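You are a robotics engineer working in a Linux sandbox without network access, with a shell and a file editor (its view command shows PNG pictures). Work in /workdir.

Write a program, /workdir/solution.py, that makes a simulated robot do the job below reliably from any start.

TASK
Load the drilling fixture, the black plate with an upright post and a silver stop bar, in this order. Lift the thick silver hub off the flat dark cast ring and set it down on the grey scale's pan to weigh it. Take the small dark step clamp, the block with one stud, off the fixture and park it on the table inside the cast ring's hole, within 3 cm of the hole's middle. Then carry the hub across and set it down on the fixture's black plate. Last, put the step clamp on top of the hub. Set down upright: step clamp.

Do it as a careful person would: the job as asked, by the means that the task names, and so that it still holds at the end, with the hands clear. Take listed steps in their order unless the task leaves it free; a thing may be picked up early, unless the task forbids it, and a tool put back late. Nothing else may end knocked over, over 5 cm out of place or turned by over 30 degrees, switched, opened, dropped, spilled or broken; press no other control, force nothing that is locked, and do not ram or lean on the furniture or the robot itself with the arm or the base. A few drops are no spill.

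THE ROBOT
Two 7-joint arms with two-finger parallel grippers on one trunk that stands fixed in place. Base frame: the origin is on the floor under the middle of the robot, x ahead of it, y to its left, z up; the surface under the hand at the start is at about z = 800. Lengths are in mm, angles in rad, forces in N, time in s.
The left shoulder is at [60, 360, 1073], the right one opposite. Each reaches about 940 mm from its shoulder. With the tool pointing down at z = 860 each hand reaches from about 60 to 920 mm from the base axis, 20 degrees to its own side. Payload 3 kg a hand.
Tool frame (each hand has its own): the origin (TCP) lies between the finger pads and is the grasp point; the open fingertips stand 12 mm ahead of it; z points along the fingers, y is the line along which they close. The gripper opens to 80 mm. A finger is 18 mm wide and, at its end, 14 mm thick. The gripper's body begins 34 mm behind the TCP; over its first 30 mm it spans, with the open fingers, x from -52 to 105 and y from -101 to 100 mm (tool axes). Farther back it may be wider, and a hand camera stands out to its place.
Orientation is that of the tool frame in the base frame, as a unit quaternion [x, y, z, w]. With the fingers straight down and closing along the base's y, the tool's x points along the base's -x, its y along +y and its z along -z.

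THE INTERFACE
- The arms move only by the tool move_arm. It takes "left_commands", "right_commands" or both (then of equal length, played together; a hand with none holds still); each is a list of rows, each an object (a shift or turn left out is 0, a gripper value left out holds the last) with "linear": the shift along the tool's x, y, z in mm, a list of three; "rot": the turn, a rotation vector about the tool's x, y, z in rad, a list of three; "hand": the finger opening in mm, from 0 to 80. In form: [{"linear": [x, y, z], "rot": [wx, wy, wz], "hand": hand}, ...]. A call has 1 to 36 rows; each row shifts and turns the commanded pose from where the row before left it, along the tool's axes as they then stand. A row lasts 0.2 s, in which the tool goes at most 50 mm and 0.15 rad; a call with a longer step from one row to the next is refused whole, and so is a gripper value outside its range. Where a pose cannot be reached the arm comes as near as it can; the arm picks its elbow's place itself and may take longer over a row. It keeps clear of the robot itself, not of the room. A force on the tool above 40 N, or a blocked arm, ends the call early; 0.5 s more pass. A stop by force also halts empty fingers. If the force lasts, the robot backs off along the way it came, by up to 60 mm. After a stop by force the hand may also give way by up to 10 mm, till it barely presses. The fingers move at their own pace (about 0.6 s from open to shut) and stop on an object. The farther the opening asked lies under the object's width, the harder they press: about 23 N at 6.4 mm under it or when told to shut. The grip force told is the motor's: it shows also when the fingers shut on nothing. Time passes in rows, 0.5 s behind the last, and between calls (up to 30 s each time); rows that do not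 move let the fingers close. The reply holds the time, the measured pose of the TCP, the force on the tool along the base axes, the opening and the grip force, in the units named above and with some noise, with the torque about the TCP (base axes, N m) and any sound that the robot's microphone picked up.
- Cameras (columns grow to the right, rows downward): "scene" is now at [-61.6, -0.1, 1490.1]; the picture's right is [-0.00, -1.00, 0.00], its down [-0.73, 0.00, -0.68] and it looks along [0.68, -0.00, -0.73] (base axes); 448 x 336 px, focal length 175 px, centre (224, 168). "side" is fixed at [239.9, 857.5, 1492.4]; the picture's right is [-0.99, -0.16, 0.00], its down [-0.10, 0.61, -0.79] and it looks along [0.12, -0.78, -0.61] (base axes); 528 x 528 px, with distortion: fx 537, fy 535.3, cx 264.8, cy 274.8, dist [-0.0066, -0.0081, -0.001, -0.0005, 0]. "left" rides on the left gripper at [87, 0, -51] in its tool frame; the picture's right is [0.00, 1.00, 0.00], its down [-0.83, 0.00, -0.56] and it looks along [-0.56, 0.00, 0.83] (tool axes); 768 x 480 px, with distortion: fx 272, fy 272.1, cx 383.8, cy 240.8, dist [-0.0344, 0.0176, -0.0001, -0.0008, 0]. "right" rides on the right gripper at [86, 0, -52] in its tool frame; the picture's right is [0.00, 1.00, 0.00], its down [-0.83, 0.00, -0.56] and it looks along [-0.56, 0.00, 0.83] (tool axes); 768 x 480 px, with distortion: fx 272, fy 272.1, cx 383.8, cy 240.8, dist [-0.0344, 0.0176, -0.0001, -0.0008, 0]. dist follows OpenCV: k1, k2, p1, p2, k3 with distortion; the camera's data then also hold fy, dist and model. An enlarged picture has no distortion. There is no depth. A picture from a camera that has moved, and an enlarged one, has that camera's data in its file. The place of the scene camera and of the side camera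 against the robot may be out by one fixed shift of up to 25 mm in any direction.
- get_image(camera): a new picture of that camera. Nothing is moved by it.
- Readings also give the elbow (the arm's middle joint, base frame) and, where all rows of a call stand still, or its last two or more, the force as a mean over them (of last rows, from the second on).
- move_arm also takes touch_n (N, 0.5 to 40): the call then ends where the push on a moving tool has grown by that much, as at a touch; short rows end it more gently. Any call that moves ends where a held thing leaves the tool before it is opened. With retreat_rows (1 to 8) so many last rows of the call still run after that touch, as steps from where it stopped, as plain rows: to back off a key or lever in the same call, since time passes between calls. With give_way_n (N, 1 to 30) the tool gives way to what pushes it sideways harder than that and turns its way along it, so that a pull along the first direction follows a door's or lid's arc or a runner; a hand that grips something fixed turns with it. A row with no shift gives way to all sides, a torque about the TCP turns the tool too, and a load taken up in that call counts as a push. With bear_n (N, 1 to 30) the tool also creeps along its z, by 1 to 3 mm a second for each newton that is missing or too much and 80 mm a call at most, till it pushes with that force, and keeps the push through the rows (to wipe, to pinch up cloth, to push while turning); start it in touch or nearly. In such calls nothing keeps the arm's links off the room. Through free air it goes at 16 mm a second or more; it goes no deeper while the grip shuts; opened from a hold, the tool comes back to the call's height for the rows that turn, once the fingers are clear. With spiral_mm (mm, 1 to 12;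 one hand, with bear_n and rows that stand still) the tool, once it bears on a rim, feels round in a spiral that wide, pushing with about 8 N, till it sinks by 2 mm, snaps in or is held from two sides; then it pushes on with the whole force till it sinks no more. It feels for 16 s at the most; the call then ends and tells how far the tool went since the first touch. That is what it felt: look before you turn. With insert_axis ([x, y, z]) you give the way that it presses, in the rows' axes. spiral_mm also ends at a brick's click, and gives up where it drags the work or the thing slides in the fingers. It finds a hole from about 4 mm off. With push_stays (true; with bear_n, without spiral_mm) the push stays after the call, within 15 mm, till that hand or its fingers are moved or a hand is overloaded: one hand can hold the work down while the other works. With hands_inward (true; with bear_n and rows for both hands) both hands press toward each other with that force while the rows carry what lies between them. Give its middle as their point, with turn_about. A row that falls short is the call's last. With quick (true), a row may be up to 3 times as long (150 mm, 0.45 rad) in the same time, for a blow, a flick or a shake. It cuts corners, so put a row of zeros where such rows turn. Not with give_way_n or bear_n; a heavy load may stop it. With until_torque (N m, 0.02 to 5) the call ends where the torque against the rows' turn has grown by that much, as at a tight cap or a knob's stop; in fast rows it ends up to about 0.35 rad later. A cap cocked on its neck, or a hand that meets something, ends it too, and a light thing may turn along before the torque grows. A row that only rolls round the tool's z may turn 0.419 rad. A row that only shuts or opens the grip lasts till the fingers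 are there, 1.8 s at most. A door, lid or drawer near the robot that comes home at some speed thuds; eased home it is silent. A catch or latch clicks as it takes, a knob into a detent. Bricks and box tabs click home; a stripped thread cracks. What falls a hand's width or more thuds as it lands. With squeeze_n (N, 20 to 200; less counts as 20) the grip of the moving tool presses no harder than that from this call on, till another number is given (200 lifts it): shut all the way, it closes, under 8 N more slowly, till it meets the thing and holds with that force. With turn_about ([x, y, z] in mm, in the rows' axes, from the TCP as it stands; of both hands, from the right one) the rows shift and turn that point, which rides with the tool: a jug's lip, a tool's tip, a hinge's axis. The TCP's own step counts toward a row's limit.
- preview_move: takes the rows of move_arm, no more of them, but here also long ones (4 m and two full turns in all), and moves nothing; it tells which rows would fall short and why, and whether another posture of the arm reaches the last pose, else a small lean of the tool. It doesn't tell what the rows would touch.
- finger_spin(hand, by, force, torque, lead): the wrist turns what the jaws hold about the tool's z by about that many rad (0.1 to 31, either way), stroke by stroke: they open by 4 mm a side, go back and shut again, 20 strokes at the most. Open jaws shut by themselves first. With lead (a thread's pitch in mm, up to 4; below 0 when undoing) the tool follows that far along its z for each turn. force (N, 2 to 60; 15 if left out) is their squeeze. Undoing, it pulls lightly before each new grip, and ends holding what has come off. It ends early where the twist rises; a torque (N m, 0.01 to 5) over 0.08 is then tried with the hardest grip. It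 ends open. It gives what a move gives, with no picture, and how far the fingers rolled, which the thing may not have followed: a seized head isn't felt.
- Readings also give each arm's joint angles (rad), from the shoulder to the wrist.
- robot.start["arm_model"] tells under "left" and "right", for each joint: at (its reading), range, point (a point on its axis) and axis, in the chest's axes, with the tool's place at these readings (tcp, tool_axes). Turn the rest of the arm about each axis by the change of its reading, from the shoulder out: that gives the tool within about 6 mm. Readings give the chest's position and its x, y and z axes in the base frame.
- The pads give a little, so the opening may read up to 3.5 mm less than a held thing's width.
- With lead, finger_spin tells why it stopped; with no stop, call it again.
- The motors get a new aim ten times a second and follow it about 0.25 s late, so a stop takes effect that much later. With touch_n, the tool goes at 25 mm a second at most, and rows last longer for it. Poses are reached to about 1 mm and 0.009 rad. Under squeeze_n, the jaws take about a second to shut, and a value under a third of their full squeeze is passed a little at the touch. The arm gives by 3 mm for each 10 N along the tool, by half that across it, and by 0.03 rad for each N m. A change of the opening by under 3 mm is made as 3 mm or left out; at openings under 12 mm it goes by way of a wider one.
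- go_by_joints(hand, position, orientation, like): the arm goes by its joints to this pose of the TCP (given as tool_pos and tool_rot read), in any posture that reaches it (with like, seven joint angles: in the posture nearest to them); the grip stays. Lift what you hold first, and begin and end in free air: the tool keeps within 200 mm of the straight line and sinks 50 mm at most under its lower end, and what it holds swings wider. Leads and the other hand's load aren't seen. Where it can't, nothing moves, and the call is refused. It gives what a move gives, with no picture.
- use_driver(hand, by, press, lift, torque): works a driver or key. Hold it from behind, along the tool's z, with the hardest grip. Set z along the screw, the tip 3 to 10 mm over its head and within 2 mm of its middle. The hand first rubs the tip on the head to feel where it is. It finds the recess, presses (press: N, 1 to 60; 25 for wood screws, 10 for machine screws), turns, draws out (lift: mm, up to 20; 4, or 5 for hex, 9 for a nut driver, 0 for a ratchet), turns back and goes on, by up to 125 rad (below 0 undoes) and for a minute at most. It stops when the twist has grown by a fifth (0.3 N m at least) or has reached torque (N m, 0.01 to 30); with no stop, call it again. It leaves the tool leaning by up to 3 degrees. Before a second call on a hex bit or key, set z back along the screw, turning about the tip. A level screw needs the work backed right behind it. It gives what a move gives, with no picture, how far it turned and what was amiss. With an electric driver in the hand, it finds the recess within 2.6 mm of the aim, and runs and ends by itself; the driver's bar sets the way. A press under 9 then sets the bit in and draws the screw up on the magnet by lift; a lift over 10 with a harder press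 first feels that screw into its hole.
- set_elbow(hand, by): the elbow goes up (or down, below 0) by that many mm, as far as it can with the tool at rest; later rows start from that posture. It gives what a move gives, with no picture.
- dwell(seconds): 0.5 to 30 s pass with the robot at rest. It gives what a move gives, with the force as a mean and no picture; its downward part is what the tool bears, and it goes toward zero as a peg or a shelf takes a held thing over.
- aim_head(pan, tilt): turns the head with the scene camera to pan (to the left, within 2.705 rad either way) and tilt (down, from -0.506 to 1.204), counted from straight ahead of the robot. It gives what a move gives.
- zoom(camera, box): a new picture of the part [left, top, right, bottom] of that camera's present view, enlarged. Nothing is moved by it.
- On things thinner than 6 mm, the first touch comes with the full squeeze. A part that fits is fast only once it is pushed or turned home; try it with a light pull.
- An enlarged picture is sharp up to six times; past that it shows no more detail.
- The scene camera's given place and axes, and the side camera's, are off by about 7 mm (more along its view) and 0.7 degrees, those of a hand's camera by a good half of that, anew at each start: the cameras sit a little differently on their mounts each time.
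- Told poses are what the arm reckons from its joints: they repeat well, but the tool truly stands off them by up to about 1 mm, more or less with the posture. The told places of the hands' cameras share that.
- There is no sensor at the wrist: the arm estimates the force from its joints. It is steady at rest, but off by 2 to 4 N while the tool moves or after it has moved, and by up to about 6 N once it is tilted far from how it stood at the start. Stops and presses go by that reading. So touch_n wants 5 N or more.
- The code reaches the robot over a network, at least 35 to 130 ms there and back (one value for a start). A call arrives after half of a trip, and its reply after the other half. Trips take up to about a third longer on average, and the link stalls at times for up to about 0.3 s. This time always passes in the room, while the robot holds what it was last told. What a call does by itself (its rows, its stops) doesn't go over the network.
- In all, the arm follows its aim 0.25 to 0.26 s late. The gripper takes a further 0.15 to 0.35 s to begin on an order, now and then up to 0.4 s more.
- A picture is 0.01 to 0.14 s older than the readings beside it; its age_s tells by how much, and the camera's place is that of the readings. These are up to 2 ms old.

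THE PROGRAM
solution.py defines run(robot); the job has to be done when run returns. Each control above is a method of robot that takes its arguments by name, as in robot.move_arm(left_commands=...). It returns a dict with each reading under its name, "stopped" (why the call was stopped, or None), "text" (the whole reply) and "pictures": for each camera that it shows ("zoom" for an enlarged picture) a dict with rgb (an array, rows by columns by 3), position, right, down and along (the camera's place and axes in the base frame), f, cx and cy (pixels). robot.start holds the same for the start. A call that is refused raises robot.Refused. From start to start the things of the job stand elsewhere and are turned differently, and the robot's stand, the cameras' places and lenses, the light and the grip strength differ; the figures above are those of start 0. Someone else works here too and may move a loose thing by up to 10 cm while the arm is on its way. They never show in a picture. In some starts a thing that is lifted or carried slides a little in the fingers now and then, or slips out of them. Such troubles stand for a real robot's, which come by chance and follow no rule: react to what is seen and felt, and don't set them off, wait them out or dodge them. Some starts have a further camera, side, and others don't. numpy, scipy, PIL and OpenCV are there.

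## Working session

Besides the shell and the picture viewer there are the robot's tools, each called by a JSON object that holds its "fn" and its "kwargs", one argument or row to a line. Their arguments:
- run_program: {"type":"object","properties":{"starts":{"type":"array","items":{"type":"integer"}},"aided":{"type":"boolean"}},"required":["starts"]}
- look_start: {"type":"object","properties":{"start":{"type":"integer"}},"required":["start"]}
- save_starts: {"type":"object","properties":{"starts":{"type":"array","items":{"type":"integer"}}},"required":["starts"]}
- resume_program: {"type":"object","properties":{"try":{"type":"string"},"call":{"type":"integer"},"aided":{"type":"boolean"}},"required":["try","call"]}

Start 0 reads:
t: 0.0
left_tool_pos: [556.5, 137.4, 1138.6]
left_tool_rot: [0.0, 1.0, 0.0, 0.001]
left_force: [0.0, 0.0, 0.0]
left_moment: [0.0, 0.0, 0.0]
left_width: 80.1
left_grip_force: 0.1
left_joint angles: [0.326, -0.052, 0.093, 1.955, 0.005, 1.237, 0.417]
left_elbow: [119.8, 331.9, 1393.1]
right_tool_pos: [556.9, -408.5, 1114.0]
right_tool_rot: [0.0, 1.0, 0.0, 0.0]
right_force: [0.0, 0.0, 0.0]
right_moment: [0.0, 0.0, 0.0]
right_width: 80.1
right_grip_force: 0.0
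right_joint angles: [-0.089, -0.175, -0.009, 2.155, -0.002, 1.161, -0.096]
right_elbow: [86.0, -363.0, 1399.0]
chest position: [0.1, 0.1, 1072.9]
chest axes: [[1.0, 0.0, 0.0], [0.0, 1.0, 0.0], [0.0, 0.0, 1.0]]
head pan, tilt: [-0.002, 0.819]
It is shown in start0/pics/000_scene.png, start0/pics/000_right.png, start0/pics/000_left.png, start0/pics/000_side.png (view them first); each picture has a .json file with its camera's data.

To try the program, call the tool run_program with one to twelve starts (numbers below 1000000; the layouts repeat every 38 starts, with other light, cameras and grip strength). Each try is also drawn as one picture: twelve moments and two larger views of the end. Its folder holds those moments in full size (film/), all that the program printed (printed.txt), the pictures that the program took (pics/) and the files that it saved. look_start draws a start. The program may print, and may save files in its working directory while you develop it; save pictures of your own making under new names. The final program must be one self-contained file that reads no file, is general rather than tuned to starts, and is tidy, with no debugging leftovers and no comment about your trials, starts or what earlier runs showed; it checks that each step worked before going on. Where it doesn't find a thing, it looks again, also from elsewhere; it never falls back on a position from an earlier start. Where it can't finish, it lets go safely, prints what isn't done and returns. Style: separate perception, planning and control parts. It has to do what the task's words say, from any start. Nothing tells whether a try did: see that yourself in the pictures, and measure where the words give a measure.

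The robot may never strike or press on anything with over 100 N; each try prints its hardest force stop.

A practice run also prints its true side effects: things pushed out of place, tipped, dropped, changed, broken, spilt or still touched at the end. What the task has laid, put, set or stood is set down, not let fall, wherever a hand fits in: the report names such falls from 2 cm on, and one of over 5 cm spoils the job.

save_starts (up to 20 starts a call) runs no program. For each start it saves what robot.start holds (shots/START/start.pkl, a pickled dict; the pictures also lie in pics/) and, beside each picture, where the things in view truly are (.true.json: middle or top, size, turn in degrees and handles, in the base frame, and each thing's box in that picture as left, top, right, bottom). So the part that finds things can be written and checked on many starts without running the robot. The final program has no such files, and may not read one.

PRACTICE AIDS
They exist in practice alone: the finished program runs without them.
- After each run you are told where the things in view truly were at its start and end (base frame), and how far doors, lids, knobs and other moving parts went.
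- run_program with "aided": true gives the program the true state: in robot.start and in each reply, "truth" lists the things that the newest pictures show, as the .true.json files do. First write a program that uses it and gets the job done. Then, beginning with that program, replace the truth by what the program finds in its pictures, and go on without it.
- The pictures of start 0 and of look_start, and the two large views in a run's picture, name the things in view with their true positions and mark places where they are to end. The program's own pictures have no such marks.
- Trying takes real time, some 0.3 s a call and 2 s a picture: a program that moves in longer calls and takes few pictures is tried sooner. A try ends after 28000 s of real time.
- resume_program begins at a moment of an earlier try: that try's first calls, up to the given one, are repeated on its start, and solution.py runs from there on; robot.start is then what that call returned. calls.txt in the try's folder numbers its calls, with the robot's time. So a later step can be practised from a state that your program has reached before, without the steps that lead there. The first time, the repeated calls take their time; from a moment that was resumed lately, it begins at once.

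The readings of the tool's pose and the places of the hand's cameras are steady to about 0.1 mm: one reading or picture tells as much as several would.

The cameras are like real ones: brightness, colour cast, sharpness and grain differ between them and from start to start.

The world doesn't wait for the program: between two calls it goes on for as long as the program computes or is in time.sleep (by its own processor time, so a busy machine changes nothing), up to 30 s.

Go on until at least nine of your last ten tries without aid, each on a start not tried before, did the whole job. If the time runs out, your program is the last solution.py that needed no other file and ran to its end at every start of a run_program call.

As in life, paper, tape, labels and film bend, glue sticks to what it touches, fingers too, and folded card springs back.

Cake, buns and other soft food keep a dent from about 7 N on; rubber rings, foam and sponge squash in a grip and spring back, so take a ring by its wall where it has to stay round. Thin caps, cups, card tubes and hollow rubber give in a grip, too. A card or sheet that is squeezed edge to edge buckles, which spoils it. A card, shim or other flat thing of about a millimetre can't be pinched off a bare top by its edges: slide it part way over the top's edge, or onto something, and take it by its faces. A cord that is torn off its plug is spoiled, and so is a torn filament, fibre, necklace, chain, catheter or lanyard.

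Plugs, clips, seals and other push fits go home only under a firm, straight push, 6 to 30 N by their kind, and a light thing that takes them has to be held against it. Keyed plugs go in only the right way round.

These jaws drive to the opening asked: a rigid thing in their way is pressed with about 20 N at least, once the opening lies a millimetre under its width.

```bash
cd /workdir; ls -laR . | head -60; cat start0/pics/*.json; nproc; python3 -V; python3 -c "import cv2, scipy, numpy; print(cv2.__version__, scipy.__version__, numpy.__version__)"
```

```text
.:
total 16
drwxr-xr-x  4 agent agent 4096 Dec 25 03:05 .
drwxr-xr-x 22 root  root  4096 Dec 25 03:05 ..
drwxr-xr-x  2 agent agent 4096 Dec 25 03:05 pics
drwxr-xr-x  3 agent agent 4096 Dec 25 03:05 start0

./pics:
total 8
drwxr-xr-x 2 agent agent 4096 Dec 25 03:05 .
drwxr-xr-x 4 agent agent 4096 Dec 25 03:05 ..

./start0:
total 12
drwxr-xr-x 3 agent agent 4096 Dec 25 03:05 .
drwxr-xr-x 4 agent agent 4096 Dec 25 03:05 ..
drwxr-xr-x 2 agent agent 4096 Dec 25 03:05 pics

./start0/pics:
total 1508
drwxr-xr-x 2 agent agent   4096 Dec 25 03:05 .
drwxr-xr-x 3 agent agent   4096 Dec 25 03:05 ..
-rw-r--r-- 1 agent agent    271 Jan  1  1970 000_left.json
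-rw-r--r-- 1 agent agent 486513 Jan  1  1970 000_left.png
-rw-r--r-- 1 agent agent    273 Jan  1  1970 000_right.json
-rw-r--r-- 1 agent agent 357299 Jan  1  1970 000_right.png
-rw-r--r-- 1 agent agent    191 Jan  1  1970 000_scene.json
-rw-r--r-- 1 agent agent 246346 Jan  1  1970 000_scene.png
-rw-r--r-- 1 agent agent    277 Jan  1  1970 000_side.json
-rw-r--r-- 1 agent agent 419391 Jan  1  1970 000_side.png
{"position": [468.6, 137.2, 1189.3], "right": [-0.0003, 1.0, 0.0002], "down": [0.8272, 0.0001, 0.562], "along": [0.562, 0.0003, -0.8272], "f": 272.0, "cx": 383.8, "cy": 240.8, "fy": 272.1, "dist": [-0.0344, 0.0176, -0.0001, -0.0008, 0], "model": "radial", "age_s": 0.051}{"position": [469.9, -408.4, 1166.1], "right": [-0.0002, 1.0, 0.0009], "down": [0.828, -0.0004, 0.5607], "along": [0.5607, 0.0009, -0.828], "f": 272.0, "cx": 383.8, "cy": 240.8, "fy": 272.1, "dist": [-0.0344, 0.0176, -0.0001, -0.0008, 0], "model": "radial", "age_s": 0.033}{"position": [-61.6, -0.1, 1490.1], "right": [-0.0012, -1.0, 0.0], "down": [-0.7304, 0.0009, -0.683], "along": [0.683, -0.0008, -0.7304], "f": 175.0, "cx": 224.0, "cy": 168.0, "age_s": 0.035}{"position": [239.9, 857.5, 1492.4], "right": [-0.9876, -0.1571, 0.0], "down": [-0.0963, 0.6052, -0.7902], "along": [0.1242, -0.7804, -0.6128], "f": 537.0, "cx": 264.8, "cy": 274.8, "fy": 535.3, "dist": [-0.0066, -0.0081, -0.001, -0.0005, 0], "model": "radial", "age_s": 0.021}2
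Python 3.13.15
4.12.0 1.16.1 2.3.5
```

View /workdir/start0/pics/000_scene.png

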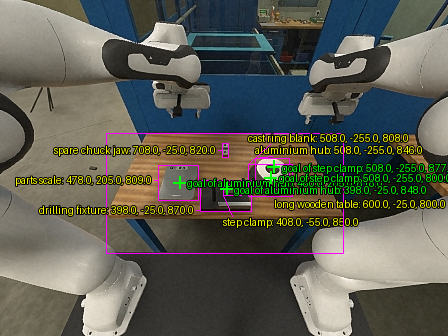

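View /workdir/start0/pics/000_right.png

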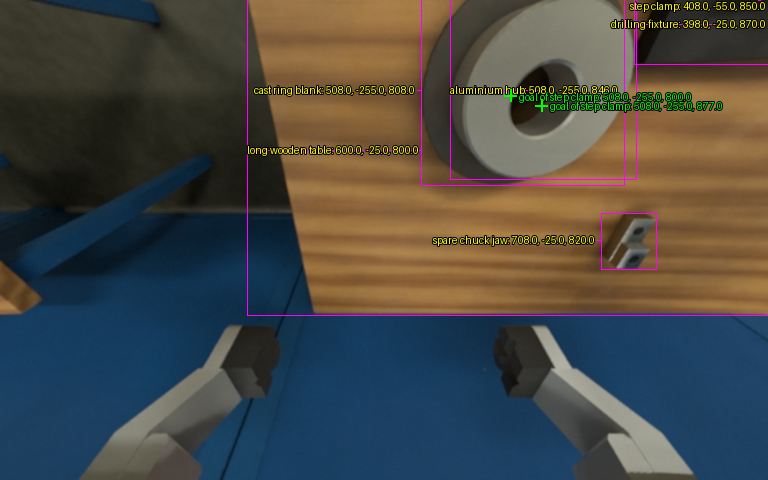

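View /workdir/start0/pics/000_left.png

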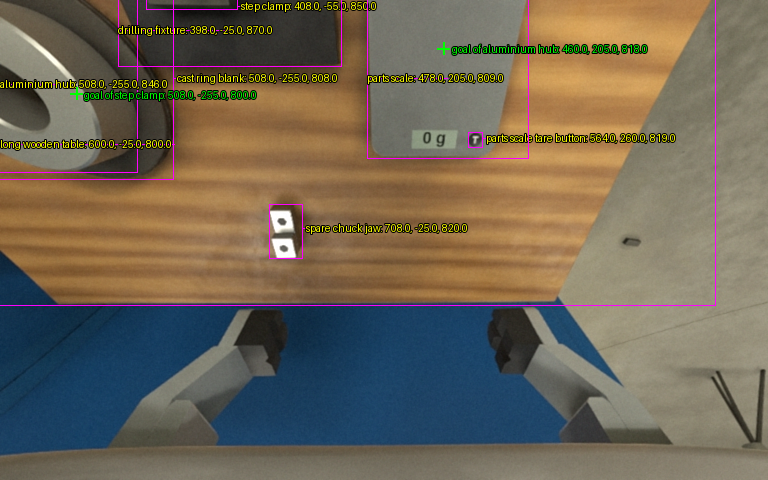

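View /workdir/start0/pics/000_side.png

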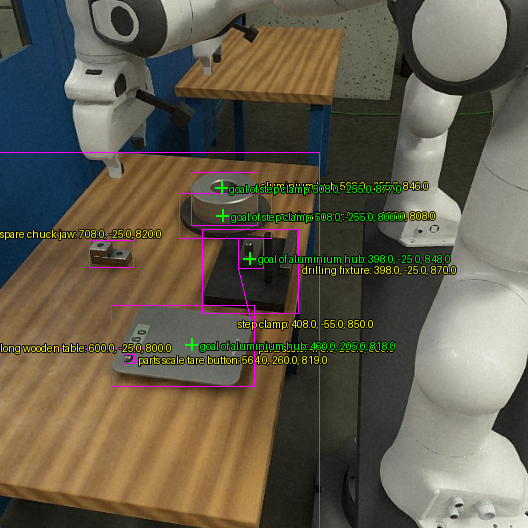

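{"fn": "save_starts", "kwargs": {
  "starts": [0,1,2,3,4,5,6,7,8,9,10,11,12,13,14,15,16,17,18,19]
}}

```text
shots/0: start.pkl, pics/000_scene.true.json, pics/000_right.true.json, pics/000_left.true.json, pics/000_side.true.json
shots/1: start.pkl, pics/000_scene.true.json, pics/000_right.true.json, pics/000_left.true.json, pics/000_side.true.json
shots/2: start.pkl, pics/000_scene.true.json, pics/000_right.true.json, pics/000_left.true.json, pics/000_side.true.json
shots/3: start.pkl, pics/000_scene.true.json, pics/000_right.true.json, pics/000_left.true.json, pics/000_side.true.json
shots/4: start.pkl, pics/000_scene.true.json, pics/000_right.true.json, pics/000_left.true.json, pics/000_side.true.json
shots/5: start.pkl, pics/000_scene.true.json, pics/000_right.true.json, pics/000_left.true.json, pics/000_side.true.json
shots/6: start.pkl, pics/000_scene.true.json, pics/000_right.true.json, pics/000_left.true.json, pics/000_side.true.json
shots/7: start.pkl, pics/000_scene.true.json, pics/000_right.true.json, pics/000_left.true.json, pics/000_side.true.json
shots/8: start.pkl, pics/000_scene.true.json, pics/000_right.true.json, pics/000_left.true.json, pics/000_side.true.json
shots/9: start.pkl, pics/000_scene.true.json, pics/000_right.true.json, pics/000_left.true.json, pics/000_side.true.json
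shots/10: start.pkl, pics/000_scene.true.json, pics/000_right.true.json, pics/000_left.true.json, pics/000_side.true.json
shots/11: start.pkl, pics/000_scene.true.json, pics/000_right.true.json, pics/000_left.true.json, pics/000_side.true.json
shots/12: start.pkl, pics/000_scene.true.json, pics/000_right.true.json, pics/000_left.true.json, pics/000_side.true.json
shots/13: start.pkl, pics/000_scene.true.json, pics/000_right.true.json, pics/000_left.true.json, pics/000_side.true.json
shots/14: start.pkl, pics/000_scene.true.json, pics/000_right.true.json, pics/000_left.true.json, pics/000_side.true.json
shots/15: start.pkl, pics/000_scene.true.json, pics/000_right.true.json, pics/000_left.true.json, pics/000_side.true.json
shots/16: start.pkl, pics/000_scene.true.json, pics/000_right.true.json, pics/000_left.true.json, pics/000_side.true.json
shots/17: start.pkl, pics/000_scene.true.json, pics/000_right.true.json, pics/000_left.true.json, pics/000_side.true.json
shots/18: start.pkl, pics/000_scene.true.json, pics/000_right.true.json, pics/000_left.true.json, pics/000_side.true.json
shots/19: start.pkl, pics/000_scene.true.json, pics/000_right.true.json, pics/000_left.true.json, pics/000_side.true.json
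```

```bash
cd /workdir; ls shots/0 shots/0/pics; cat shots/0/pics/000_scene.true.json; echo; python3 -c "
import pickle
s=pickle.load(open('shots/0/start.pkl','rb'))
for k,v in s.items():
    if k=='pictures':
        for c,p in v.items(): print(c,{a:(b if a!='rgb' else b.shape) for a,b in p.items()})
    else: print(k,repr(v))
"
```

```text
shots/0:
pics
start.pkl

shots/0/pics:
000_left.json
000_left.png
000_left.true.json
000_right.json
000_right.png
000_right.true.json
000_scene.json
000_scene.png
000_scene.true.json
000_side.json
000_side.png
000_side.true.json
{"time_s": 0.0, "things": [{"name": "aluminium hub", "centre": [508.0, -255.0, 846.0], "size": [156.0, 156.0, 60.0], "yaw": 90.0, "tilt": 0, "foot_top_z": [816.0, 876.0], "box": [255, 158, 289, 189]}, {"name": "parts scale pan", "top": [460.0, 205.0, 818.0], "size": [146.0, 140.0], "yaw": 90.0}, {"name": "step clamp", "centre": [408.0, -55.0, 850.0], "size": [80.0, 40.0, 50.0], "yaw": 90.0, "tilt": 0, "foot_top_z": [825.0, 875.0], "box": [223, 184, 241, 195]}, {"name": "long wooden table", "top": [600.0, -25.0, 800.0], "size": [990.0, 540.0], "yaw": 90.0, "box": [106, 133, 343, 253]}, {"name": "drilling fixture", "centre": [398.0, -25.0, 870.0], "size": [220.0, 160.0, 140.0], "yaw": 90.0, "tilt": 0, "foot_top_z": [800.0, 940.0], "box": [200, 180, 251, 211]}, {"name": "parts scale tare button", "centre": [564.0, 260.0, 819.0], "handles": [[564.0, 260.0, 821.0]], "moves": "slides", "axis": [0.0, 0.0, -1.0], "now": -0.0, "shut_open": [0.0, 2.0]}, {"name": "parts scale", "centre": [478.0, 205.0, 809.0], "size": [170.0, 220.0, 18.0], "yaw": 90.0, "tilt": 0, "foot_top_z": [800.0, 818.0], "box": [158, 165, 198, 200]}, {"name": "cast ring blank", "centre": [508.0, -255.0, 808.0], "size": [220.0, 220.0, 16.0], "yaw":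 90.0, "tilt": 0, "foot_top_z": [800.0, 816.0], "handles": [[419.0, -255.0, 808.0], [508.0, -165.0, 808.0], [598.0, -255.0, 808.0]], "box": [248, 164, 292, 196]}, {"name": "spare chuck jaw", "centre": [708.0, -25.0, 820.0], "size": [34.0, 80.0, 40.0], "yaw": 90.0, "tilt": 0, "foot_top_z": [800.0, 840.0], "box": [222, 143, 228, 157]}]}
stopped None
text 't: 0.0\nleft_tool_pos: [556.5, 137.4, 1138.6]\nleft_tool_rot: [0.0, 1.0, 0.0, 0.001]\nleft_force: [0.0, 0.0, 0.0]\nleft_moment: [0.0, 0.0, 0.0]\nleft_width: 80.1\nleft_grip_force: 0.1\nleft_joint angles: [0.326, -0.052, 0.093, 1.955, 0.005, 1.237, 0.417]\nleft_elbow: [119.8, 331.9, 1393.1]\nright_tool_pos: [556.9, -408.5, 1114.0]\nright_tool_rot: [0.0, 1.0, 0.0, 0.0]\nright_force: [0.0, 0.0, 0.0]\nright_moment: [0.0, 0.0, 0.0]\nright_width: 80.1\nright_grip_force: 0.0\nright_joint angles: [-0.089, -0.175, -0.009, 2.155, -0.002, 1.161, -0.096]\nright_elbow: [86.0, -363.0, 1399.0]\nchest position: [0.1, 0.1, 1072.9]\nchest axes: [[1.0, 0.0, 0.0], [0.0, 1.0, 0.0], [0.0, 0.0, 1.0]]\nhead pan, tilt: [-0.002, 0.819]'
t 0.0
left_tool_pos [556.5, 137.4, 1138.6]
left_tool_rot [0.0, 1.0, 0.0, 0.001]
left_force [0.0, 0.0, 0.0]
left_moment [0.0, 0.0, 0.0]
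left_width 80.1
left_grip_force 0.1
left_joint angles [0.326, -0.052, 0.093, 1.955, 0.005, 1.237, 0.417]
left_elbow [119.8, 331.9, 1393.1]
right_tool_pos [556.9, -408.5, 1114.0]
right_tool_rot [0.0, 1.0, 0.0, 0.0]
right_force [0.0, 0.0, 0.0]
right_moment [0.0, 0.0, 0.0]
right_width 80.1
right_grip_force 0.0
right_joint angles [-0.089, -0.175, -0.009, 2.155, -0.002, 1.161, -0.096]
right_elbow [86.0, -363.0, 1399.0]
chest position [0.1, 0.1, 1072.9]
chest axes [[1.0, 0.0, 0.0], [0.0, 1.0, 0.0], [0.0, 0.0, 1.0]]
head pan, tilt [-0.002, 0.819]
scene {'position': array([-6.1600e+01, -1.0000e-01,  1.4901e+03]), 'right': array([-0.0012, -1.    ,  0.    ]), 'down': array([-0.7304,  0.0009, -0.683 ]), 'along': array([ 0.683 , -0.0008, -0.7304]), 'f': 175.0, 'cx': 224.0, 'cy': 168.0, 'age_s': 0.035, 'rgb': (336, 448, 3)}
right {'position': array([ 469.9, -408.4, 1166.1]), 'right': array([-2.e-04,  1.e+00,  9.e-04]), 'down': array([ 8.280e-01, -4.000e-04,  5.607e-01]), 'along': array([ 0.5607,  0.0009, -0.828 ]), 'f': 272.0, 'cx': 383.8, 'cy': 240.8, 'fy': 272.1, 'dist': array([-0.0344,  0.0176, -0.0001, -0.0008,  0.    ]), 'model': 'radial', 'age_s': 0.033, 'rgb': (480, 768, 3)}
left {'position': array([ 468.6,  137.2, 1189.3]), 'right': array([-3.e-04,  1.e+00,  2.e-04]), 'down': array([8.272e-01, 1.000e-04, 5.620e-01]), 'along': array([ 5.620e-01,  3.000e-04, -8.272e-01]), 'f': 272.0, 'cx': 383.8, 'cy': 240.8, 'fy': 272.1, 'dist': array([-0.0344,  0.0176, -0.0001, -0.0008,  0.    ]), 'model': 'radial', 'age_s': 0.051, 'rgb': (480, 768, 3)}
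side {'position': array([ 239.9,  857.5, 1492.4]), 'right': array([-0.9876, -0.1571,  0.    ]), 'down': array([-0.0963,  0.6052, -0.7902]), 'along': array([ 0.1242, -0.7804, -0.6128]), 'f': 537.0, 'cx': 264.8, 'cy': 274.8, 'fy': 535.3, 'dist': array([-0.0066, -0.0081, -0.001 , -0.0005,  0.    ]), 'model': 'radial', 'age_s': 0.021, 'rgb': (528, 528, 3)}
arm_model {'left': {'at': [0.32638, -0.05219, 0.09338, 1.95529, 0.00524, 1.23709, 0.41783], 'range': [[-2.86234, 2.86234], [-1.72788, 1.72788], [-2.86234, 2.86234], [0.10472, 3.03687], [-2.86234, 2.86234], [-0.57596, 3.12414], [-3.64774, 2.07694]], 'point': [[60.0, 360.0, 0.0], [60.0, 360.0, 0.0], [44.4, 365.3, 315.6], [119.6, 331.7, 319.9], [475.8, 173.1, 272.5], [475.8, 173.1, 272.5], [556.3, 137.3, 165.6]], 'axis': [[0.0, 0.0, -1.0], [0.3206, 0.9472, 0.0], [0.0495, -0.0168, -0.9986], [0.4074, 0.9133, 0.0049], [-0.8639, 0.3836, 0.3264], [0.4058, 0.914, 0.0], [-0.0011, 0.0005, 1.0]], 'slides': [False, False, False, False, False, False, False], 'tcp': [556.4, 137.3, 65.6], 'tool_axes': [[-1.0, 0.0001, -0.0011], [0.0001, 1.0, -0.0005], [0.0011, -0.0005, -1.0]]}, 'right': {'at': [-0.08919, -0.17488, -0.00803, 2.15601, -0.00122, 1.16082, -0.09652], 'range': [[-2.86234, 2.86234], [-1.72788, 1.72788], [-2.86234, 2.86234], [0.10472, 3.03687], [-2.86234, 2.86234], [-0.57596, 3.12414], [-3.64774, 2.07694]], 'point': [[60.0, -360.0, 0.0], [60.0, -360.0, 0.0], [5.2, -355.1, 311.2], [86.1, -363.0, 325.5], [469.3, -400.2, 248.0], [469.3, -400.2, 248.0], [556.9, -408.6, 141.0]], 'axis': [[0.0, 0.0, 1.0], [0.0891, 0.996, 0.0], [-0.1733, 0.0155, 0.9847], [0.0969, 0.9953, 0.0014], [0.9127, -0.0883, -0.3989], [0.0964, 0.9953, 0.0003], [-0.0003, 0.0004, -1.0]], 'slides': [False, False, False, False, False, False, False], 'tcp': [556.9, -408.6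, 41.0], 'tool_axes': [[-1.0, 0.0001, 0.0003], [0.0001, 1.0, 0.0004], [-0.0003, 0.0004, -1.0]]}}
```

```bash
cd /workdir; cat > tab.py <<'E'
import json,pickle,sys,glob,os
for n in sorted(int(x) for x in os.listdir('shots')):
    s=pickle.load(open(f'shots/{n}/start.pkl','rb'))
    t=json.load(open(f'shots/{n}/pics/000_scene.true.json'))['things']
    print(n,list(s['pictures']),s['left_tool_pos'],s['right_tool_pos'],s['chest position'],s['head pan, tilt'], s['pictures']['scene']['f'], s['pictures']['scene']['rgb'].shape,s['pictures']['left']['f'],s['pictures']['left']['rgb'].shape)
    for o in sorted(t,key=lambda o:o['name']):
        if 'button' in o['name']: continue
        print('    %-20s'%o['name'],o.get('centre',o.get('top')),o.get('size'),o.get('yaw'),o.get('foot_top_z',''))
E
python3 tab.py
```

```text
0 ['scene', 'right', 'left', 'side'] [556.5, 137.4, 1138.6] [556.9, -408.5, 1114.0] [0.1, 0.1, 1072.9] [-0.002, 0.819] 175.0 (336, 448, 3) 272.0 (480, 768, 3)
    aluminium hub        [508.0, -255.0, 846.0] [156.0, 156.0, 60.0] 90.0 [816.0, 876.0]
    cast ring blank      [508.0, -255.0, 808.0] [220.0, 220.0, 16.0] 90.0 [800.0, 816.0]
    drilling fixture     [398.0, -25.0, 870.0] [220.0, 160.0, 140.0] 90.0 [800.0, 940.0]
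    long wooden table    [600.0, -25.0, 800.0] [990.0, 540.0] 90.0 
    parts scale          [478.0, 205.0, 809.0] [170.0, 220.0, 18.0] 90.0 [800.0, 818.0]
    parts scale pan      [460.0, 205.0, 818.0] [146.0, 140.0] 90.0 
    spare chuck jaw      [708.0, -25.0, 820.0] [34.0, 80.0, 40.0] 90.0 [800.0, 840.0]
    step clamp           [408.0, -55.0, 850.0] [80.0, 40.0, 50.0] 90.0 [825.0, 875.0]
1 ['scene', 'right', 'left', 'side'] [588.7, 16.7, 1128.6] [391.3, -389.6, 1142.1] [0.1, 0.1, 1073.0] [0.058, 0.904] 186.8 (336, 448, 3) 272.0 (480, 768, 3)
    aluminium hub        [600.0, -347.0, 846.0] [156.0, 156.0, 60.0] 90.0 [816.0, 876.0]
    cast ring blank      [600.0, -347.0, 808.0] [220.0, 220.0, 16.0] 90.0 [800.0, 816.0]
    drilling fixture     [490.0, -117.0, 870.0] [220.0, 160.0, 140.0] 90.0 [800.0, 940.0]
    long wooden table    [650.0, 75.0, 800.0] [990.0, 540.0] 90.0 
    parts scale          [570.0, 113.0, 809.0] [170.0, 220.0, 18.0] 90.0 [800.0, 818.0]
    parts scale pan      [552.0, 113.0, 818.0] [146.0, 140.0] 90.0 
    spare chuck jaw      [800.0, -117.0, 820.0] [34.0, 80.0, 40.0] 90.0 [800.0, 840.0]
    step clamp           [500.0, -147.0, 850.0] [80.0, 40.0, 50.0] 90.0 [825.0, 875.0]
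2 ['scene', 'right', 'left', 'side'] [535.1, -16.1, 1108.5] [515.2, -427.2, 1165.7] [-0.0, 0.0, 1072.9] [-0.045, 0.614] 172.5 (336, 448, 3) 272.0 (480, 768, 3)
    aluminium hub        [600.0, -367.0, 846.0] [156.0, 156.0, 60.0] 90.0 [816.0, 876.0]
    cast ring blank      [600.0, -367.0, 808.0] [220.0, 220.0, 16.0] 90.0 [800.0, 816.0]
    drilling fixture     [490.0, -137.0, 870.0] [220.0, 160.0, 140.0] 90.0 [800.0, 940.0]
    long wooden table    [650.0, -25.0, 800.0] [990.0, 540.0] 90.0 
    parts scale          [570.0, 93.0, 809.0] [170.0, 220.0, 18.0] 90.0 [800.0, 818.0]
    parts scale pan      [552.0, 93.0, 818.0] [146.0, 140.0] 90.0 
    spare chuck jaw      [800.0, -137.0, 820.0] [34.0, 80.0, 40.0] 90.0 [800.0, 840.0]
    step clamp           [500.0, -167.0, 850.0] [80.0, 40.0, 50.0] 90.0 [825.0, 875.0]
3 ['scene', 'right', 'left', 'side'] [553.9, 208.8, 1138.8] [643.4, -243.0, 1123.5] [0.1, 0.1, 1073.1] [0.01, 0.906] 201.4 (336, 448, 3) 272.0 (480, 768, 3)
    aluminium hub        [600.0, -153.0, 846.0] [156.0, 156.0, 60.0] 90.0 [816.0, 876.0]
    cast ring blank      [600.0, -153.0, 808.0] [220.0, 220.0, 16.0] 90.0 [800.0, 816.0]
    drilling fixture     [490.0, 77.0, 870.0] [220.0, 160.0, 140.0] 90.0 [800.0, 940.0]
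    long wooden table    [650.0, 25.0, 800.0] [990.0, 540.0] 90.0 
    parts scale          [570.0, 307.0, 809.0] [170.0, 220.0, 18.0] 90.0 [800.0, 818.0]
    parts scale pan      [552.0, 307.0, 818.0] [146.0, 140.0] 90.0 
    spare chuck jaw      [800.0, 77.0, 820.0] [34.0, 80.0, 40.0] 90.0 [800.0, 840.0]
    step clamp           [500.0, 47.0, 850.0] [80.0, 40.0, 50.0] 90.0 [825.0, 875.0]
4 ['scene', 'right', 'left', 'side'] [485.3, -3.7, 1172.8] [377.3, -502.5, 1123.3] [-0.2, 0.0, 1072.9] [-0.138, 0.824] 172.7 (336, 448, 3) 272.0 (480, 768, 3)
    aluminium hub        [550.0, -409.0, 846.0] [156.0, 156.0, 60.0] 90.0 [816.0, 876.0]
    cast ring blank      [550.0, -409.0, 808.0] [220.0, 220.0, 16.0] 90.0 [800.0, 816.0]
    drilling fixture     [440.0, -179.0, 870.0] [220.0, 160.0, 140.0] 90.0 [800.0, 940.0]
    long wooden table    [600.0, -25.0, 800.0] [990.0, 540.0] 90.0 
    parts scale          [520.0, 51.0, 809.0] [170.0, 220.0, 18.0] 90.0 [800.0, 818.0]
    parts scale pan      [502.0, 51.0, 818.0] [146.0, 140.0] 90.0 
    step clamp           [450.0, -209.0, 850.0] [80.0, 40.0, 50.0] 90.0 [825.0, 875.0]
5 ['scene', 'right', 'left', 'side'] [624.5, 146.8, 1195.8] [447.7, -253.2, 1211.6] [0.0, -0.1, 1072.9] [0.054, 0.984] 179.4 (336, 448, 3) 272.0 (480, 768, 3)
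    aluminium hub        [650.0, -237.0, 846.0] [156.0, 156.0, 60.0] 90.0 [816.0, 876.0]
    drilling fixture     [540.0, -7.0, 870.0] [220.0, 160.0, 140.0] 90.0 [800.0, 940.0]
    long wooden table    [700.0, 75.0, 800.0] [990.0, 540.0] 90.0 
    parts scale          [620.0, 223.0, 809.0] [170.0, 220.0, 18.0] 90.0 [800.0, 818.0]
    parts scale pan      [602.0, 223.0, 818.0] [146.0, 140.0] 90.0 
    step clamp           [550.0, -37.0, 850.0] [80.0, 40.0, 50.0] 90.0 [825.0, 875.0]
6 ['scene', 'right', 'left', 'side'] [505.9, 365.5, 1131.0] [572.5, -128.9, 1124.7] [0.1, 0.2, 1073.1] [0.086, 1.016] 226.7 (336, 448, 3) 272.0 (480, 768, 3)
    aluminium hub        [550.0, -63.0, 846.0] [156.0, 156.0, 60.0] 90.0 [816.0, 876.0]
    cast ring blank      [550.0, -63.0, 808.0] [220.0, 220.0, 16.0] 90.0 [800.0, 816.0]
    drilling fixture     [440.0, 167.0, 870.0] [220.0, 160.0, 140.0] 90.0 [800.0, 940.0]
    long wooden table    [600.0, 25.0, 800.0] [990.0, 540.0] 90.0 
    parts scale          [520.0, 397.0, 809.0] [170.0, 220.0, 18.0] 90.0 [800.0, 818.0]
    parts scale pan      [502.0, 397.0, 818.0] [146.0, 140.0] 90.0 
    spare chuck jaw      [750.0, 167.0, 820.0] [34.0, 80.0, 40.0] 90.0 [800.0, 840.0]
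    step clamp           [450.0, 137.0, 850.0] [80.0, 40.0, 50.0] 90.0 [825.0, 875.0]
7 ['scene', 'right', 'left', 'side'] [480.8, -62.8, 1195.3] [369.0, -524.2, 1190.1] [0.0, 0.0, 1073.0] [0.019, 0.735] 192.0 (336, 448, 3) 272.0 (480, 768, 3)
    aluminium hub        [550.0, -407.0, 846.0] [156.0, 156.0, 60.0] 90.0 [816.0, 876.0]
    cast ring blank      [550.0, -407.0, 808.0] [220.0, 220.0, 16.0] 90.0 [800.0, 816.0]
    drilling fixture     [440.0, -177.0, 870.0] [220.0, 160.0, 140.0] 90.0 [800.0, 940.0]
    long wooden table    [600.0, -25.0, 800.0] [990.0, 540.0] 90.0 
    parts scale          [520.0, 53.0, 809.0] [170.0, 220.0, 18.0] 90.0 [800.0, 818.0]
    parts scale pan      [502.0, 53.0, 818.0] [146.0, 140.0] 90.0 
    step clamp           [450.0, -207.0, 850.0] [80.0, 40.0, 50.0] 90.0 [825.0, 875.0]
8 ['scene', 'right', 'left', 'side'] [610.4, 172.3, 1133.7] [580.1, -301.7, 1150.0] [-0.0, -0.0, 1073.0] [-0.033, 0.841] 195.0 (336, 448, 3) 272.0 (480, 768, 3)
    aluminium hub        [600.0, -218.0, 846.0] [156.0, 156.0, 60.0] 90.0 [816.0, 876.0]
    cast ring blank      [600.0, -218.0, 808.0] [220.0, 220.0, 16.0] 90.0 [800.0, 816.0]
    drilling fixture     [490.0, 12.0, 870.0] [220.0, 160.0, 140.0] 90.0 [800.0, 940.0]
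    long wooden table    [650.0, -25.0, 800.0] [990.0, 540.0] 90.0 
    parts scale          [570.0, 242.0, 809.0] [170.0, 220.0, 18.0] 90.0 [800.0, 818.0]
    parts scale pan      [552.0, 242.0, 818.0] [146.0, 140.0] 90.0 
    spare chuck jaw      [800.0, 12.0, 820.0] [34.0, 80.0, 40.0] 90.0 [800.0, 840.0]
    step clamp           [500.0, -18.0, 850.0] [80.0, 40.0, 50.0] 90.0 [825.0, 875.0]
9 ['scene', 'right', 'left', 'side'] [546.8, 216.5, 1137.0] [526.5, -247.9, 1112.5] [0.0, 0.0, 1073.1] [-0.138, 0.932] 191.4 (336, 448, 3) 272.0 (480, 768, 3)
    aluminium hub        [550.0, -161.0, 846.0] [156.0, 156.0, 60.0] 90.0 [816.0, 876.0]
    cast ring blank      [550.0, -161.0, 808.0] [220.0, 220.0, 16.0] 90.0 [800.0, 816.0]
    drilling fixture     [440.0, 69.0, 870.0] [220.0, 160.0, 140.0] 90.0 [800.0, 940.0]
    long wooden table    [600.0, -25.0, 800.0] [990.0, 540.0] 90.0 
    parts scale          [520.0, 299.0, 809.0] [170.0, 220.0, 18.0] 90.0 [800.0, 818.0]
    parts scale pan      [502.0, 299.0, 818.0] [146.0, 140.0] 90.0 
    spare chuck jaw      [750.0, 69.0, 820.0] [34.0, 80.0, 40.0] 90.0 [800.0, 840.0]
    step clamp           [450.0, 39.0, 850.0] [80.0, 40.0, 50.0] 90.0 [825.0, 875.0]
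10 ['scene', 'right', 'left', 'side'] [462.4, 351.0, 1134.2] [475.1, -98.2, 1203.1] [-0.0, -0.0, 1072.9] [0.077, 0.915] 187.1 (336, 448, 3) 272.0 (480, 768, 3)
    aluminium hub        [550.0, -55.0, 846.0] [156.0, 156.0, 60.0] 90.0 [816.0, 876.0]
    cast ring blank      [550.0, -55.0, 808.0] [220.0, 220.0, 16.0] 90.0 [800.0, 816.0]
    drilling fixture     [440.0, 175.0, 870.0] [220.0, 160.0, 140.0] 90.0 [800.0, 940.0]
    long wooden table    [600.0, 75.0, 800.0] [990.0, 540.0] 90.0 
    parts scale          [520.0, 405.0, 809.0] [170.0, 220.0, 18.0] 90.0 [800.0, 818.0]
    parts scale pan      [502.0, 405.0, 818.0] [146.0, 140.0] 90.0 
    step clamp           [450.0, 145.0, 850.0] [80.0, 40.0, 50.0] 90.0 [825.0, 875.0]
11 ['scene', 'right', 'left', 'side'] [533.4, 210.2, 1179.5] [596.2, -200.9, 1152.4] [-0.2, -0.1, 1073.3] [-0.024, 0.969] 215.1 (336, 448, 3) 272.0 (480, 768, 3)
    aluminium hub        [550.0, -137.0, 846.0] [156.0, 156.0, 60.0] 90.0 [816.0, 876.0]
    cast ring blank      [550.0, -137.0, 808.0] [220.0, 220.0, 16.0] 90.0 [800.0, 816.0]
    drilling fixture     [440.0, 93.0, 870.0] [220.0, 160.0, 140.0] 90.0 [800.0, 940.0]
    long wooden table    [600.0, 25.0, 800.0] [990.0, 540.0] 90.0 
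    parts scale          [520.0, 323.0, 809.0] [170.0, 220.0, 18.0] 90.0 [800.0, 818.0]
    parts scale pan      [502.0, 323.0, 818.0] [146.0, 140.0] 90.0 
    spare chuck jaw      [750.0, 93.0, 820.0] [34.0, 80.0, 40.0] 90.0 [800.0, 840.0]
    step clamp           [450.0, 63.0, 850.0] [80.0, 40.0, 50.0] 90.0 [825.0, 875.0]
12 ['scene', 'right', 'left', 'side'] [418.8, 298.2, 1115.7] [503.9, -131.7, 1147.6] [-0.0, 0.1, 1073.0] [0.049, 0.81] 209.9 (336, 448, 3) 272.0 (480, 768, 3)
    aluminium hub        [600.0, -29.0, 846.0] [156.0, 156.0, 60.0] 90.0 [816.0, 876.0]
    cast ring blank      [600.0, -29.0, 808.0] [220.0, 220.0, 16.0] 90.0 [800.0, 816.0]
    drilling fixture     [490.0, 201.0, 870.0] [220.0, 160.0, 140.0] 90.0 [800.0, 940.0]
    long wooden table    [650.0, 75.0, 800.0] [990.0, 540.0] 90.0 
    parts scale          [570.0, 431.0, 809.0] [170.0, 220.0, 18.0] 90.0 [800.0, 818.0]
    parts scale pan      [552.0, 431.0, 818.0] [146.0, 140.0] 90.0 
    step clamp           [500.0, 171.0, 850.0] [80.0, 40.0, 50.0] 90.0 [825.0, 875.0]
13 ['scene', 'right', 'left', 'side'] [606.2, 52.7, 1211.8] [573.7, -355.6, 1175.7] [-0.1, -0.2, 1073.1] [-0.072, 1.038] 167.6 (336, 448, 3) 272.0 (480, 768, 3)
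    aluminium hub        [550.0, -278.0, 846.0] [156.0, 156.0, 60.0] 90.0 [816.0, 876.0]
    cast ring blank      [550.0, -278.0, 808.0] [220.0, 220.0, 16.0] 90.0 [800.0, 816.0]
    drilling fixture     [440.0, -48.0, 870.0] [220.0, 160.0, 140.0] 90.0 [800.0, 940.0]
    long wooden table    [600.0, 25.0, 800.0] [990.0, 540.0] 90.0 
    parts scale          [520.0, 182.0, 809.0] [170.0, 220.0, 18.0] 90.0 [800.0, 818.0]
    parts scale pan      [502.0, 182.0, 818.0] [146.0, 140.0] 90.0 
    spare chuck jaw      [750.0, -48.0, 820.0] [34.0, 80.0, 40.0] 90.0 [800.0, 840.0]
    step clamp           [450.0, -78.0, 850.0] [80.0, 40.0, 50.0] 90.0 [825.0, 875.0]
14 ['scene', 'right', 'left', 'side'] [509.5, 63.8, 1184.9] [452.9, -322.7, 1137.9] [-0.1, -0.1, 1073.0] [0.096, 1.025] 184.1 (336, 448, 3) 272.0 (480, 768, 3)
    aluminium hub        [600.0, -294.0, 846.0] [156.0, 156.0, 60.0] 90.0 [816.0, 876.0]
    cast ring blank      [600.0, -294.0, 808.0] [220.0, 220.0, 16.0] 90.0 [800.0, 816.0]
    drilling fixture     [490.0, -64.0, 870.0] [220.0, 160.0, 140.0] 90.0 [800.0, 940.0]
    long wooden table    [650.0, 75.0, 800.0] [990.0, 540.0] 90.0 
    parts scale          [570.0, 166.0, 809.0] [170.0, 220.0, 18.0] 90.0 [800.0, 818.0]
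    parts scale pan      [552.0, 166.0, 818.0] [146.0, 140.0] 90.0 
    step clamp           [500.0, -94.0, 850.0] [80.0, 40.0, 50.0] 90.0 [825.0, 875.0]
15 ['scene', 'right', 'left', 'side'] [593.1, 198.6, 1169.6] [572.5, -292.2, 1145.9] [0.1, -0.1, 1073.1] [0.143, 0.764] 187.6 (336, 448, 3) 272.0 (480, 768, 3)
    aluminium hub        [550.0, -235.0, 846.0] [156.0, 156.0, 60.0] 90.0 [816.0, 876.0]
    cast ring blank      [550.0, -235.0, 808.0] [220.0, 220.0, 16.0] 90.0 [800.0, 816.0]
    drilling fixture     [440.0, -5.0, 870.0] [220.0, 160.0, 140.0] 90.0 [800.0, 940.0]
    long wooden table    [600.0, 75.0, 800.0] [990.0, 540.0] 90.0 
    parts scale          [520.0, 225.0, 809.0] [170.0, 220.0, 18.0] 90.0 [800.0, 818.0]
    parts scale pan      [502.0, 225.0, 818.0] [146.0, 140.0] 90.0 
    spare chuck jaw      [750.0, -5.0, 820.0] [34.0, 80.0, 40.0] 90.0 [800.0, 840.0]
    step clamp           [450.0, -35.0, 850.0] [80.0, 40.0, 50.0] 90.0 [825.0, 875.0]
16 ['scene', 'right', 'left', 'side'] [333.9, -33.5, 1164.3] [453.0, -483.1, 1184.8] [-0.1, 0.1, 1073.2] [0.115, 0.89] 186.1 (336, 448, 3) 272.0 (480, 768, 3)
    aluminium hub        [550.0, -383.0, 846.0] [156.0, 156.0, 60.0] 90.0 [816.0, 876.0]
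    cast ring blank      [550.0, -383.0, 808.0] [220.0, 220.0, 16.0] 90.0 [800.0, 816.0]
    drilling fixture     [440.0, -153.0, 870.0] [220.0, 160.0, 140.0] 90.0 [800.0, 940.0]
    long wooden table    [600.0, 25.0, 800.0] [990.0, 540.0] 90.0 
    parts scale          [520.0, 77.0, 809.0] [170.0, 220.0, 18.0] 90.0 [800.0, 818.0]
    parts scale pan      [502.0, 77.0, 818.0] [146.0, 140.0] 90.0 
    step clamp           [450.0, -183.0, 850.0] [80.0, 40.0, 50.0] 90.0 [825.0, 875.0]
17 ['scene', 'right', 'left', 'side'] [626.4, 188.9, 1212.3] [486.3, -279.3, 1187.0] [0.2, -0.1, 1073.0] [0.003, 0.798] 176.4 (336, 448, 3) 272.0 (480, 768, 3)
    aluminium hub        [650.0, -240.0, 846.0] [156.0, 156.0, 60.0] 90.0 [816.0, 876.0]
    cast ring blank      [650.0, -240.0, 808.0] [220.0, 220.0, 16.0] 90.0 [800.0, 816.0]
    drilling fixture     [540.0, -10.0, 870.0] [220.0, 160.0, 140.0] 90.0 [800.0, 940.0]
    long wooden table    [700.0, 75.0, 800.0] [990.0, 540.0] 90.0 
    parts scale          [620.0, 220.0, 809.0] [170.0, 220.0, 18.0] 90.0 [800.0, 818.0]
    parts scale pan      [602.0, 220.0, 818.0] [146.0, 140.0] 90.0 
    step clamp           [550.0, -40.0, 850.0] [80.0, 40.0, 50.0] 90.0 [825.0, 875.0]
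18 ['scene', 'right', 'left', 'side'] [612.0, 15.7, 1114.1] [428.9, -439.4, 1123.9] [-0.0, 0.1, 1073.0] [-0.026, 0.641] 175.1 (336, 448, 3) 272.0 (480, 768, 3)
    aluminium hub        [650.0, -403.0, 846.0] [156.0, 156.0, 60.0] 90.0 [816.0, 876.0]
    cast ring blank      [650.0, -403.0, 808.0] [220.0, 220.0, 16.0] 90.0 [800.0, 816.0]
    drilling fixture     [540.0, -173.0, 870.0] [220.0, 160.0, 140.0] 90.0 [800.0, 940.0]
    long wooden table    [700.0, 25.0, 800.0] [990.0, 540.0] 90.0 
    parts scale          [620.0, 57.0, 809.0] [170.0, 220.0, 18.0] 90.0 [800.0, 818.0]
    parts scale pan      [602.0, 57.0, 818.0] [146.0, 140.0] 90.0 
    spare chuck jaw      [850.0, -173.0, 820.0] [34.0, 80.0, 40.0] 90.0 [800.0, 840.0]
    step clamp           [550.0, -203.0, 850.0] [80.0, 40.0, 50.0] 90.0 [825.0, 875.0]
19 ['scene', 'right', 'left', 'side'] [541.8, 110.2, 1134.7] [503.6, -233.4, 1186.9] [-0.0, 0.1, 1073.2] [-0.077, 0.698] 217.2 (336, 448, 3) 272.0 (480, 768, 3)
    aluminium hub        [600.0, -214.0, 846.0] [156.0, 156.0, 60.0] 90.0 [816.0, 876.0]
    cast ring blank      [600.0, -214.0, 808.0] [220.0, 220.0, 16.0] 90.0 [800.0, 816.0]
    drilling fixture     [490.0, 16.0, 870.0] [220.0, 160.0, 140.0] 90.0 [800.0, 940.0]
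    long wooden table    [650.0, -25.0, 800.0] [990.0, 540.0] 90.0 
    parts scale          [570.0, 246.0, 809.0] [170.0, 220.0, 18.0] 90.0 [800.0, 818.0]
    parts scale pan      [552.0, 246.0, 818.0] [146.0, 140.0] 90.0 
    spare chuck jaw      [800.0, 16.0, 820.0] [34.0, 80.0, 40.0] 90.0 [800.0, 840.0]
    step clamp           [500.0, -14.0, 850.0] [80.0, 40.0, 50.0] 90.0 [825.0, 875.0]
```

{"fn": "save_starts", "kwargs": {
  "starts": [20,21,22,23,24,25,26,27,28,29,30,31,32,33,34,35,36,37]
}}

```text
shots/20: start.pkl, pics/000_scene.true.json, pics/000_right.true.json, pics/000_left.true.json, pics/000_side.true.json
shots/21: start.pkl, pics/000_scene.true.json, pics/000_right.true.json, pics/000_left.true.json, pics/000_side.true.json
shots/22: start.pkl, pics/000_scene.true.json, pics/000_right.true.json, pics/000_left.true.json, pics/000_side.true.json
shots/23: start.pkl, pics/000_scene.true.json, pics/000_right.true.json, pics/000_left.true.json, pics/000_side.true.json
shots/24: start.pkl, pics/000_scene.true.json, pics/000_right.true.json, pics/000_left.true.json, pics/000_side.true.json
shots/25: start.pkl, pics/000_scene.true.json, pics/000_right.true.json, pics/000_left.true.json, pics/000_side.true.json
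shots/26: start.pkl, pics/000_scene.true.json, pics/000_right.true.json, pics/000_left.true.json, pics/000_side.true.json
shots/27: start.pkl, pics/000_scene.true.json, pics/000_right.true.json, pics/000_left.true.json, pics/000_side.true.json
shots/28: start.pkl, pics/000_scene.true.json, pics/000_right.true.json, pics/000_left.true.json, pics/000_side.true.json
shots/29: start.pkl, pics/000_scene.true.json, pics/000_right.true.json, pics/000_left.true.json, pics/000_side.true.json
shots/30: start.pkl, pics/000_scene.true.json, pics/000_right.true.json, pics/000_left.true.json, pics/000_side.true.json
shots/31: start.pkl, pics/000_scene.true.json, pics/000_right.true.json, pics/000_left.true.json, pics/000_side.true.json
shots/32: start.pkl, pics/000_scene.true.json, pics/000_right.true.json, pics/000_left.true.json, pics/000_side.true.json
shots/33: start.pkl, pics/000_scene.true.json, pics/000_right.true.json, pics/000_left.true.json, pics/000_side.true.json
shots/34: start.pkl, pics/000_scene.true.json, pics/000_right.true.json, pics/000_left.true.json, pics/000_side.true.json
shots/35: start.pkl, pics/000_scene.true.json, pics/000_right.true.json, pics/000_left.true.json, pics/000_side.true.json
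shots/36: start.pkl, pics/000_scene.true.json, pics/000_right.true.json, pics/000_left.true.json, pics/000_side.true.json
shots/37: start.pkl, pics/000_scene.true.json, pics/000_right.true.json, pics/000_left.true.json, pics/000_side.true.json
```

```bash
cd /workdir; cat > tab.py <<'E'
import json,pickle,sys,glob,os
import numpy as np
for n in sorted(int(x) for x in os.listdir('shots')):
    s=pickle.load(open(f'shots/{n}/start.pkl','rb'))
    T={}
    for f in glob.glob(f'shots/{n}/pics/*.true.json'):
        for o in json.load(open(f))['things']: T[o['name']]=o
    F=np.array(T['drilling fixture']['centre'])
    def rel(k):
        if k not in T: return None
        o=T[k]; return tuple(int(x) for x in (np.array(o.get('centre',o.get('top')))-F)[:2])+(o['yaw'],)
    print(n,'side' in s['pictures'],F,T['drilling fixture']['yaw'],[rel(k) for k in ['aluminium hub','parts scale','step clamp','spare chuck jaw']], set(T)-{'aluminium hub','parts scale','step clamp','spare chuck jaw','drilling fixture','cast ring blank','parts scale pan','long wooden table','parts scale tare button'} or '')
E
python3 tab.py
python3 -c "
from PIL import Image
ims=[Image.open(f'shots/{n}/pics/000_scene.png') for n in range(12)]
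W=Image.new('RGB',(448*4,336*3))
for i,im in enumerate(ims): W.paste(im,(448*(i%4),336*(i//4)))
W.save('m_scene.png')
ims=[Image.open(f'shots/{n}/pics/000_side.png') for n in range(6)]
W=Image.new('RGB',(528*3,528*2))
for i,im in enumerate(ims): W.paste(im,(528*(i%3),528*(i//3)))
W.save('m_side.png')
"
```

```text
0 True [398. -25. 870.] 90.0 [(110, -230, 90.0), (80, 230, 90.0), (10, -30, 90.0), (310, 0, 90.0)] 
1 True [ 490. -117.  870.] 90.0 [(110, -230, 90.0), (80, 230, 90.0), (10, -30, 90.0), (310, 0, 90.0)] 
2 True [ 490. -137.  870.] 90.0 [(110, -230, 90.0), (80, 230, 90.0), (10, -30, 90.0), (310, 0, 90.0)] 
3 True [490.  77. 870.] 90.0 [(110, -230, 90.0), (80, 230, 90.0), (10, -30, 90.0), (310, 0, 90.0)] 
4 True [ 440. -179.  870.] 90.0 [(110, -230, 90.0), (80, 230, 90.0), (10, -30, 90.0), None] 
5 True [540.  -7. 870.] 90.0 [(110, -230, 90.0), (80, 230, 90.0), (10, -30, 90.0), None] 
6 True [440. 167. 870.] 90.0 [(110, -230, 90.0), (80, 230, 90.0), (10, -30, 90.0), (310, 0, 90.0)] 
7 True [ 440. -177.  870.] 90.0 [(110, -230, 90.0), (80, 230, 90.0), (10, -30, 90.0), None] 
8 True [490.  12. 870.] 90.0 [(110, -230, 90.0), (80, 230, 90.0), (10, -30, 90.0), (310, 0, 90.0)] 
9 True [440.  69. 870.] 90.0 [(110, -230, 90.0), (80, 230, 90.0), (10, -30, 90.0), (310, 0, 90.0)] 
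10 True [440. 175. 870.] 90.0 [(110, -230, 90.0), (80, 230, 90.0), (10, -30, 90.0), None] 
11 True [440.  93. 870.] 90.0 [(110, -230, 90.0), (80, 230, 90.0), (10, -30, 90.0), (310, 0, 90.0)] 
12 True [490. 201. 870.] 90.0 [(110, -230, 90.0), (80, 230, 90.0), (10, -30, 90.0), None] 
13 True [440. -48. 870.] 90.0 [(110, -230, 90.0), (80, 230, 90.0), (10, -30, 90.0), (310, 0, 90.0)] 
14 True [490. -64. 870.] 90.0 [(110, -230, 90.0), (80, 230, 90.0), (10, -30, 90.0), None] 
15 True [440.  -5. 870.] 90.0 [(110, -230, 90.0), (80, 230, 90.0), (10, -30, 90.0), (310, 0, 90.0)] 
16 True [ 440. -153.  870.] 90.0 [(110, -230, 90.0), (80, 230, 90.0), (10, -30, 90.0), None] 
17 True [540. -10. 870.] 90.0 [(110, -230, 90.0), (80, 230, 90.0), (10, -30, 90.0), None] 
18 True [ 540. -173.  870.] 90.0 [(110, -230, 90.0), (80, 230, 90.0), (10, -30, 90.0), (310, 0, 90.0)] 
19 True [490.  16. 870.] 90.0 [(110, -230, 90.0), (80, 230, 90.0), (10, -30, 90.0), (310, 0, 90.0)] 
20 True [440.  30. 870.] 90.0 [(110, -230, 90.0), (80, 230, 90.0), (10, -30, 90.0), (310, 0, 90.0)] 
21 True [490.  87. 870.] 90.0 [(110, -230, 90.0), (80, 230, 90.0), (10, -30, 90.0), None] 
22 True [440. -87. 870.] 90.0 [(110, -230, 90.0), (80, 230, 90.0), (10, -30, 90.0), None] 
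23 True [423.  25. 870.] 90.0 [(110, -230, 90.0), (80, 230, 90.0), (10, -30, 90.0), (310, 0, 90.0)] 
24 True [540.  93. 870.] 90.0 [(110, -230, 90.0), (80, 230, 90.0), (10, -30, 90.0), None] 
25 True [440. -32. 870.] 90.0 [(110, -230, 90.0), (80, 230, 90.0), (10, -30, 90.0), (310, 0, 90.0)] 
26 True [490. 144. 870.] 90.0 [(110, -230, 90.0), (80, 230, 90.0), (10, -30, 90.0), None] 
27 True [490. 155. 870.] 90.0 [(110, -230, 90.0), (80, 230, 90.0), (10, -30, 90.0), None] 
28 True [ 490. -165.  870.] 90.0 [(110, -230, 90.0), (80, 230, 90.0), (10, -30, 90.0), None] 
29 True [490. 147. 870.] 90.0 [(110, -230, 90.0), (80, 230, 90.0), (10, -30, 90.0), (310, 0, 90.0)] 
30 True [553.  25. 870.] 90.0 [(110, -230, 90.0), (80, 230, 90.0), (10, -30, 90.0), (310, 0, 90.0)] 
31 True [364. -25. 870.] 90.0 [(110, -230, 90.0), (80, 230, 90.0), (10, -30, 90.0), (310, 0, 90.0)] 
32 True [ 490. -162.  870.] 90.0 [(110, -230, 90.0), (80, 230, 90.0), (10, -30, 90.0), None] 
33 True [540. -44. 870.] 90.0 [(110, -230, 90.0), None, (10, -30, 90.0), None] 
34 True [440. -62. 870.] 90.0 [(110, -230, 90.0), (80, 230, 90.0), (10, -30, 90.0), None] 
35 True [498. -25. 870.] 90.0 [(110, -230, 90.0), (80, 230, 90.0), (10, -30, 90.0), None] 
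36 True [540. -24. 870.] 90.0 [(110, -230, 90.0), (80, 230, 90.0), (10, -30, 90.0), None] 
37 True [540. -24. 870.] 90.0 [(110, -230, 90.0), (80, 230, 90.0), (10, -30, 90.0), None] 
```

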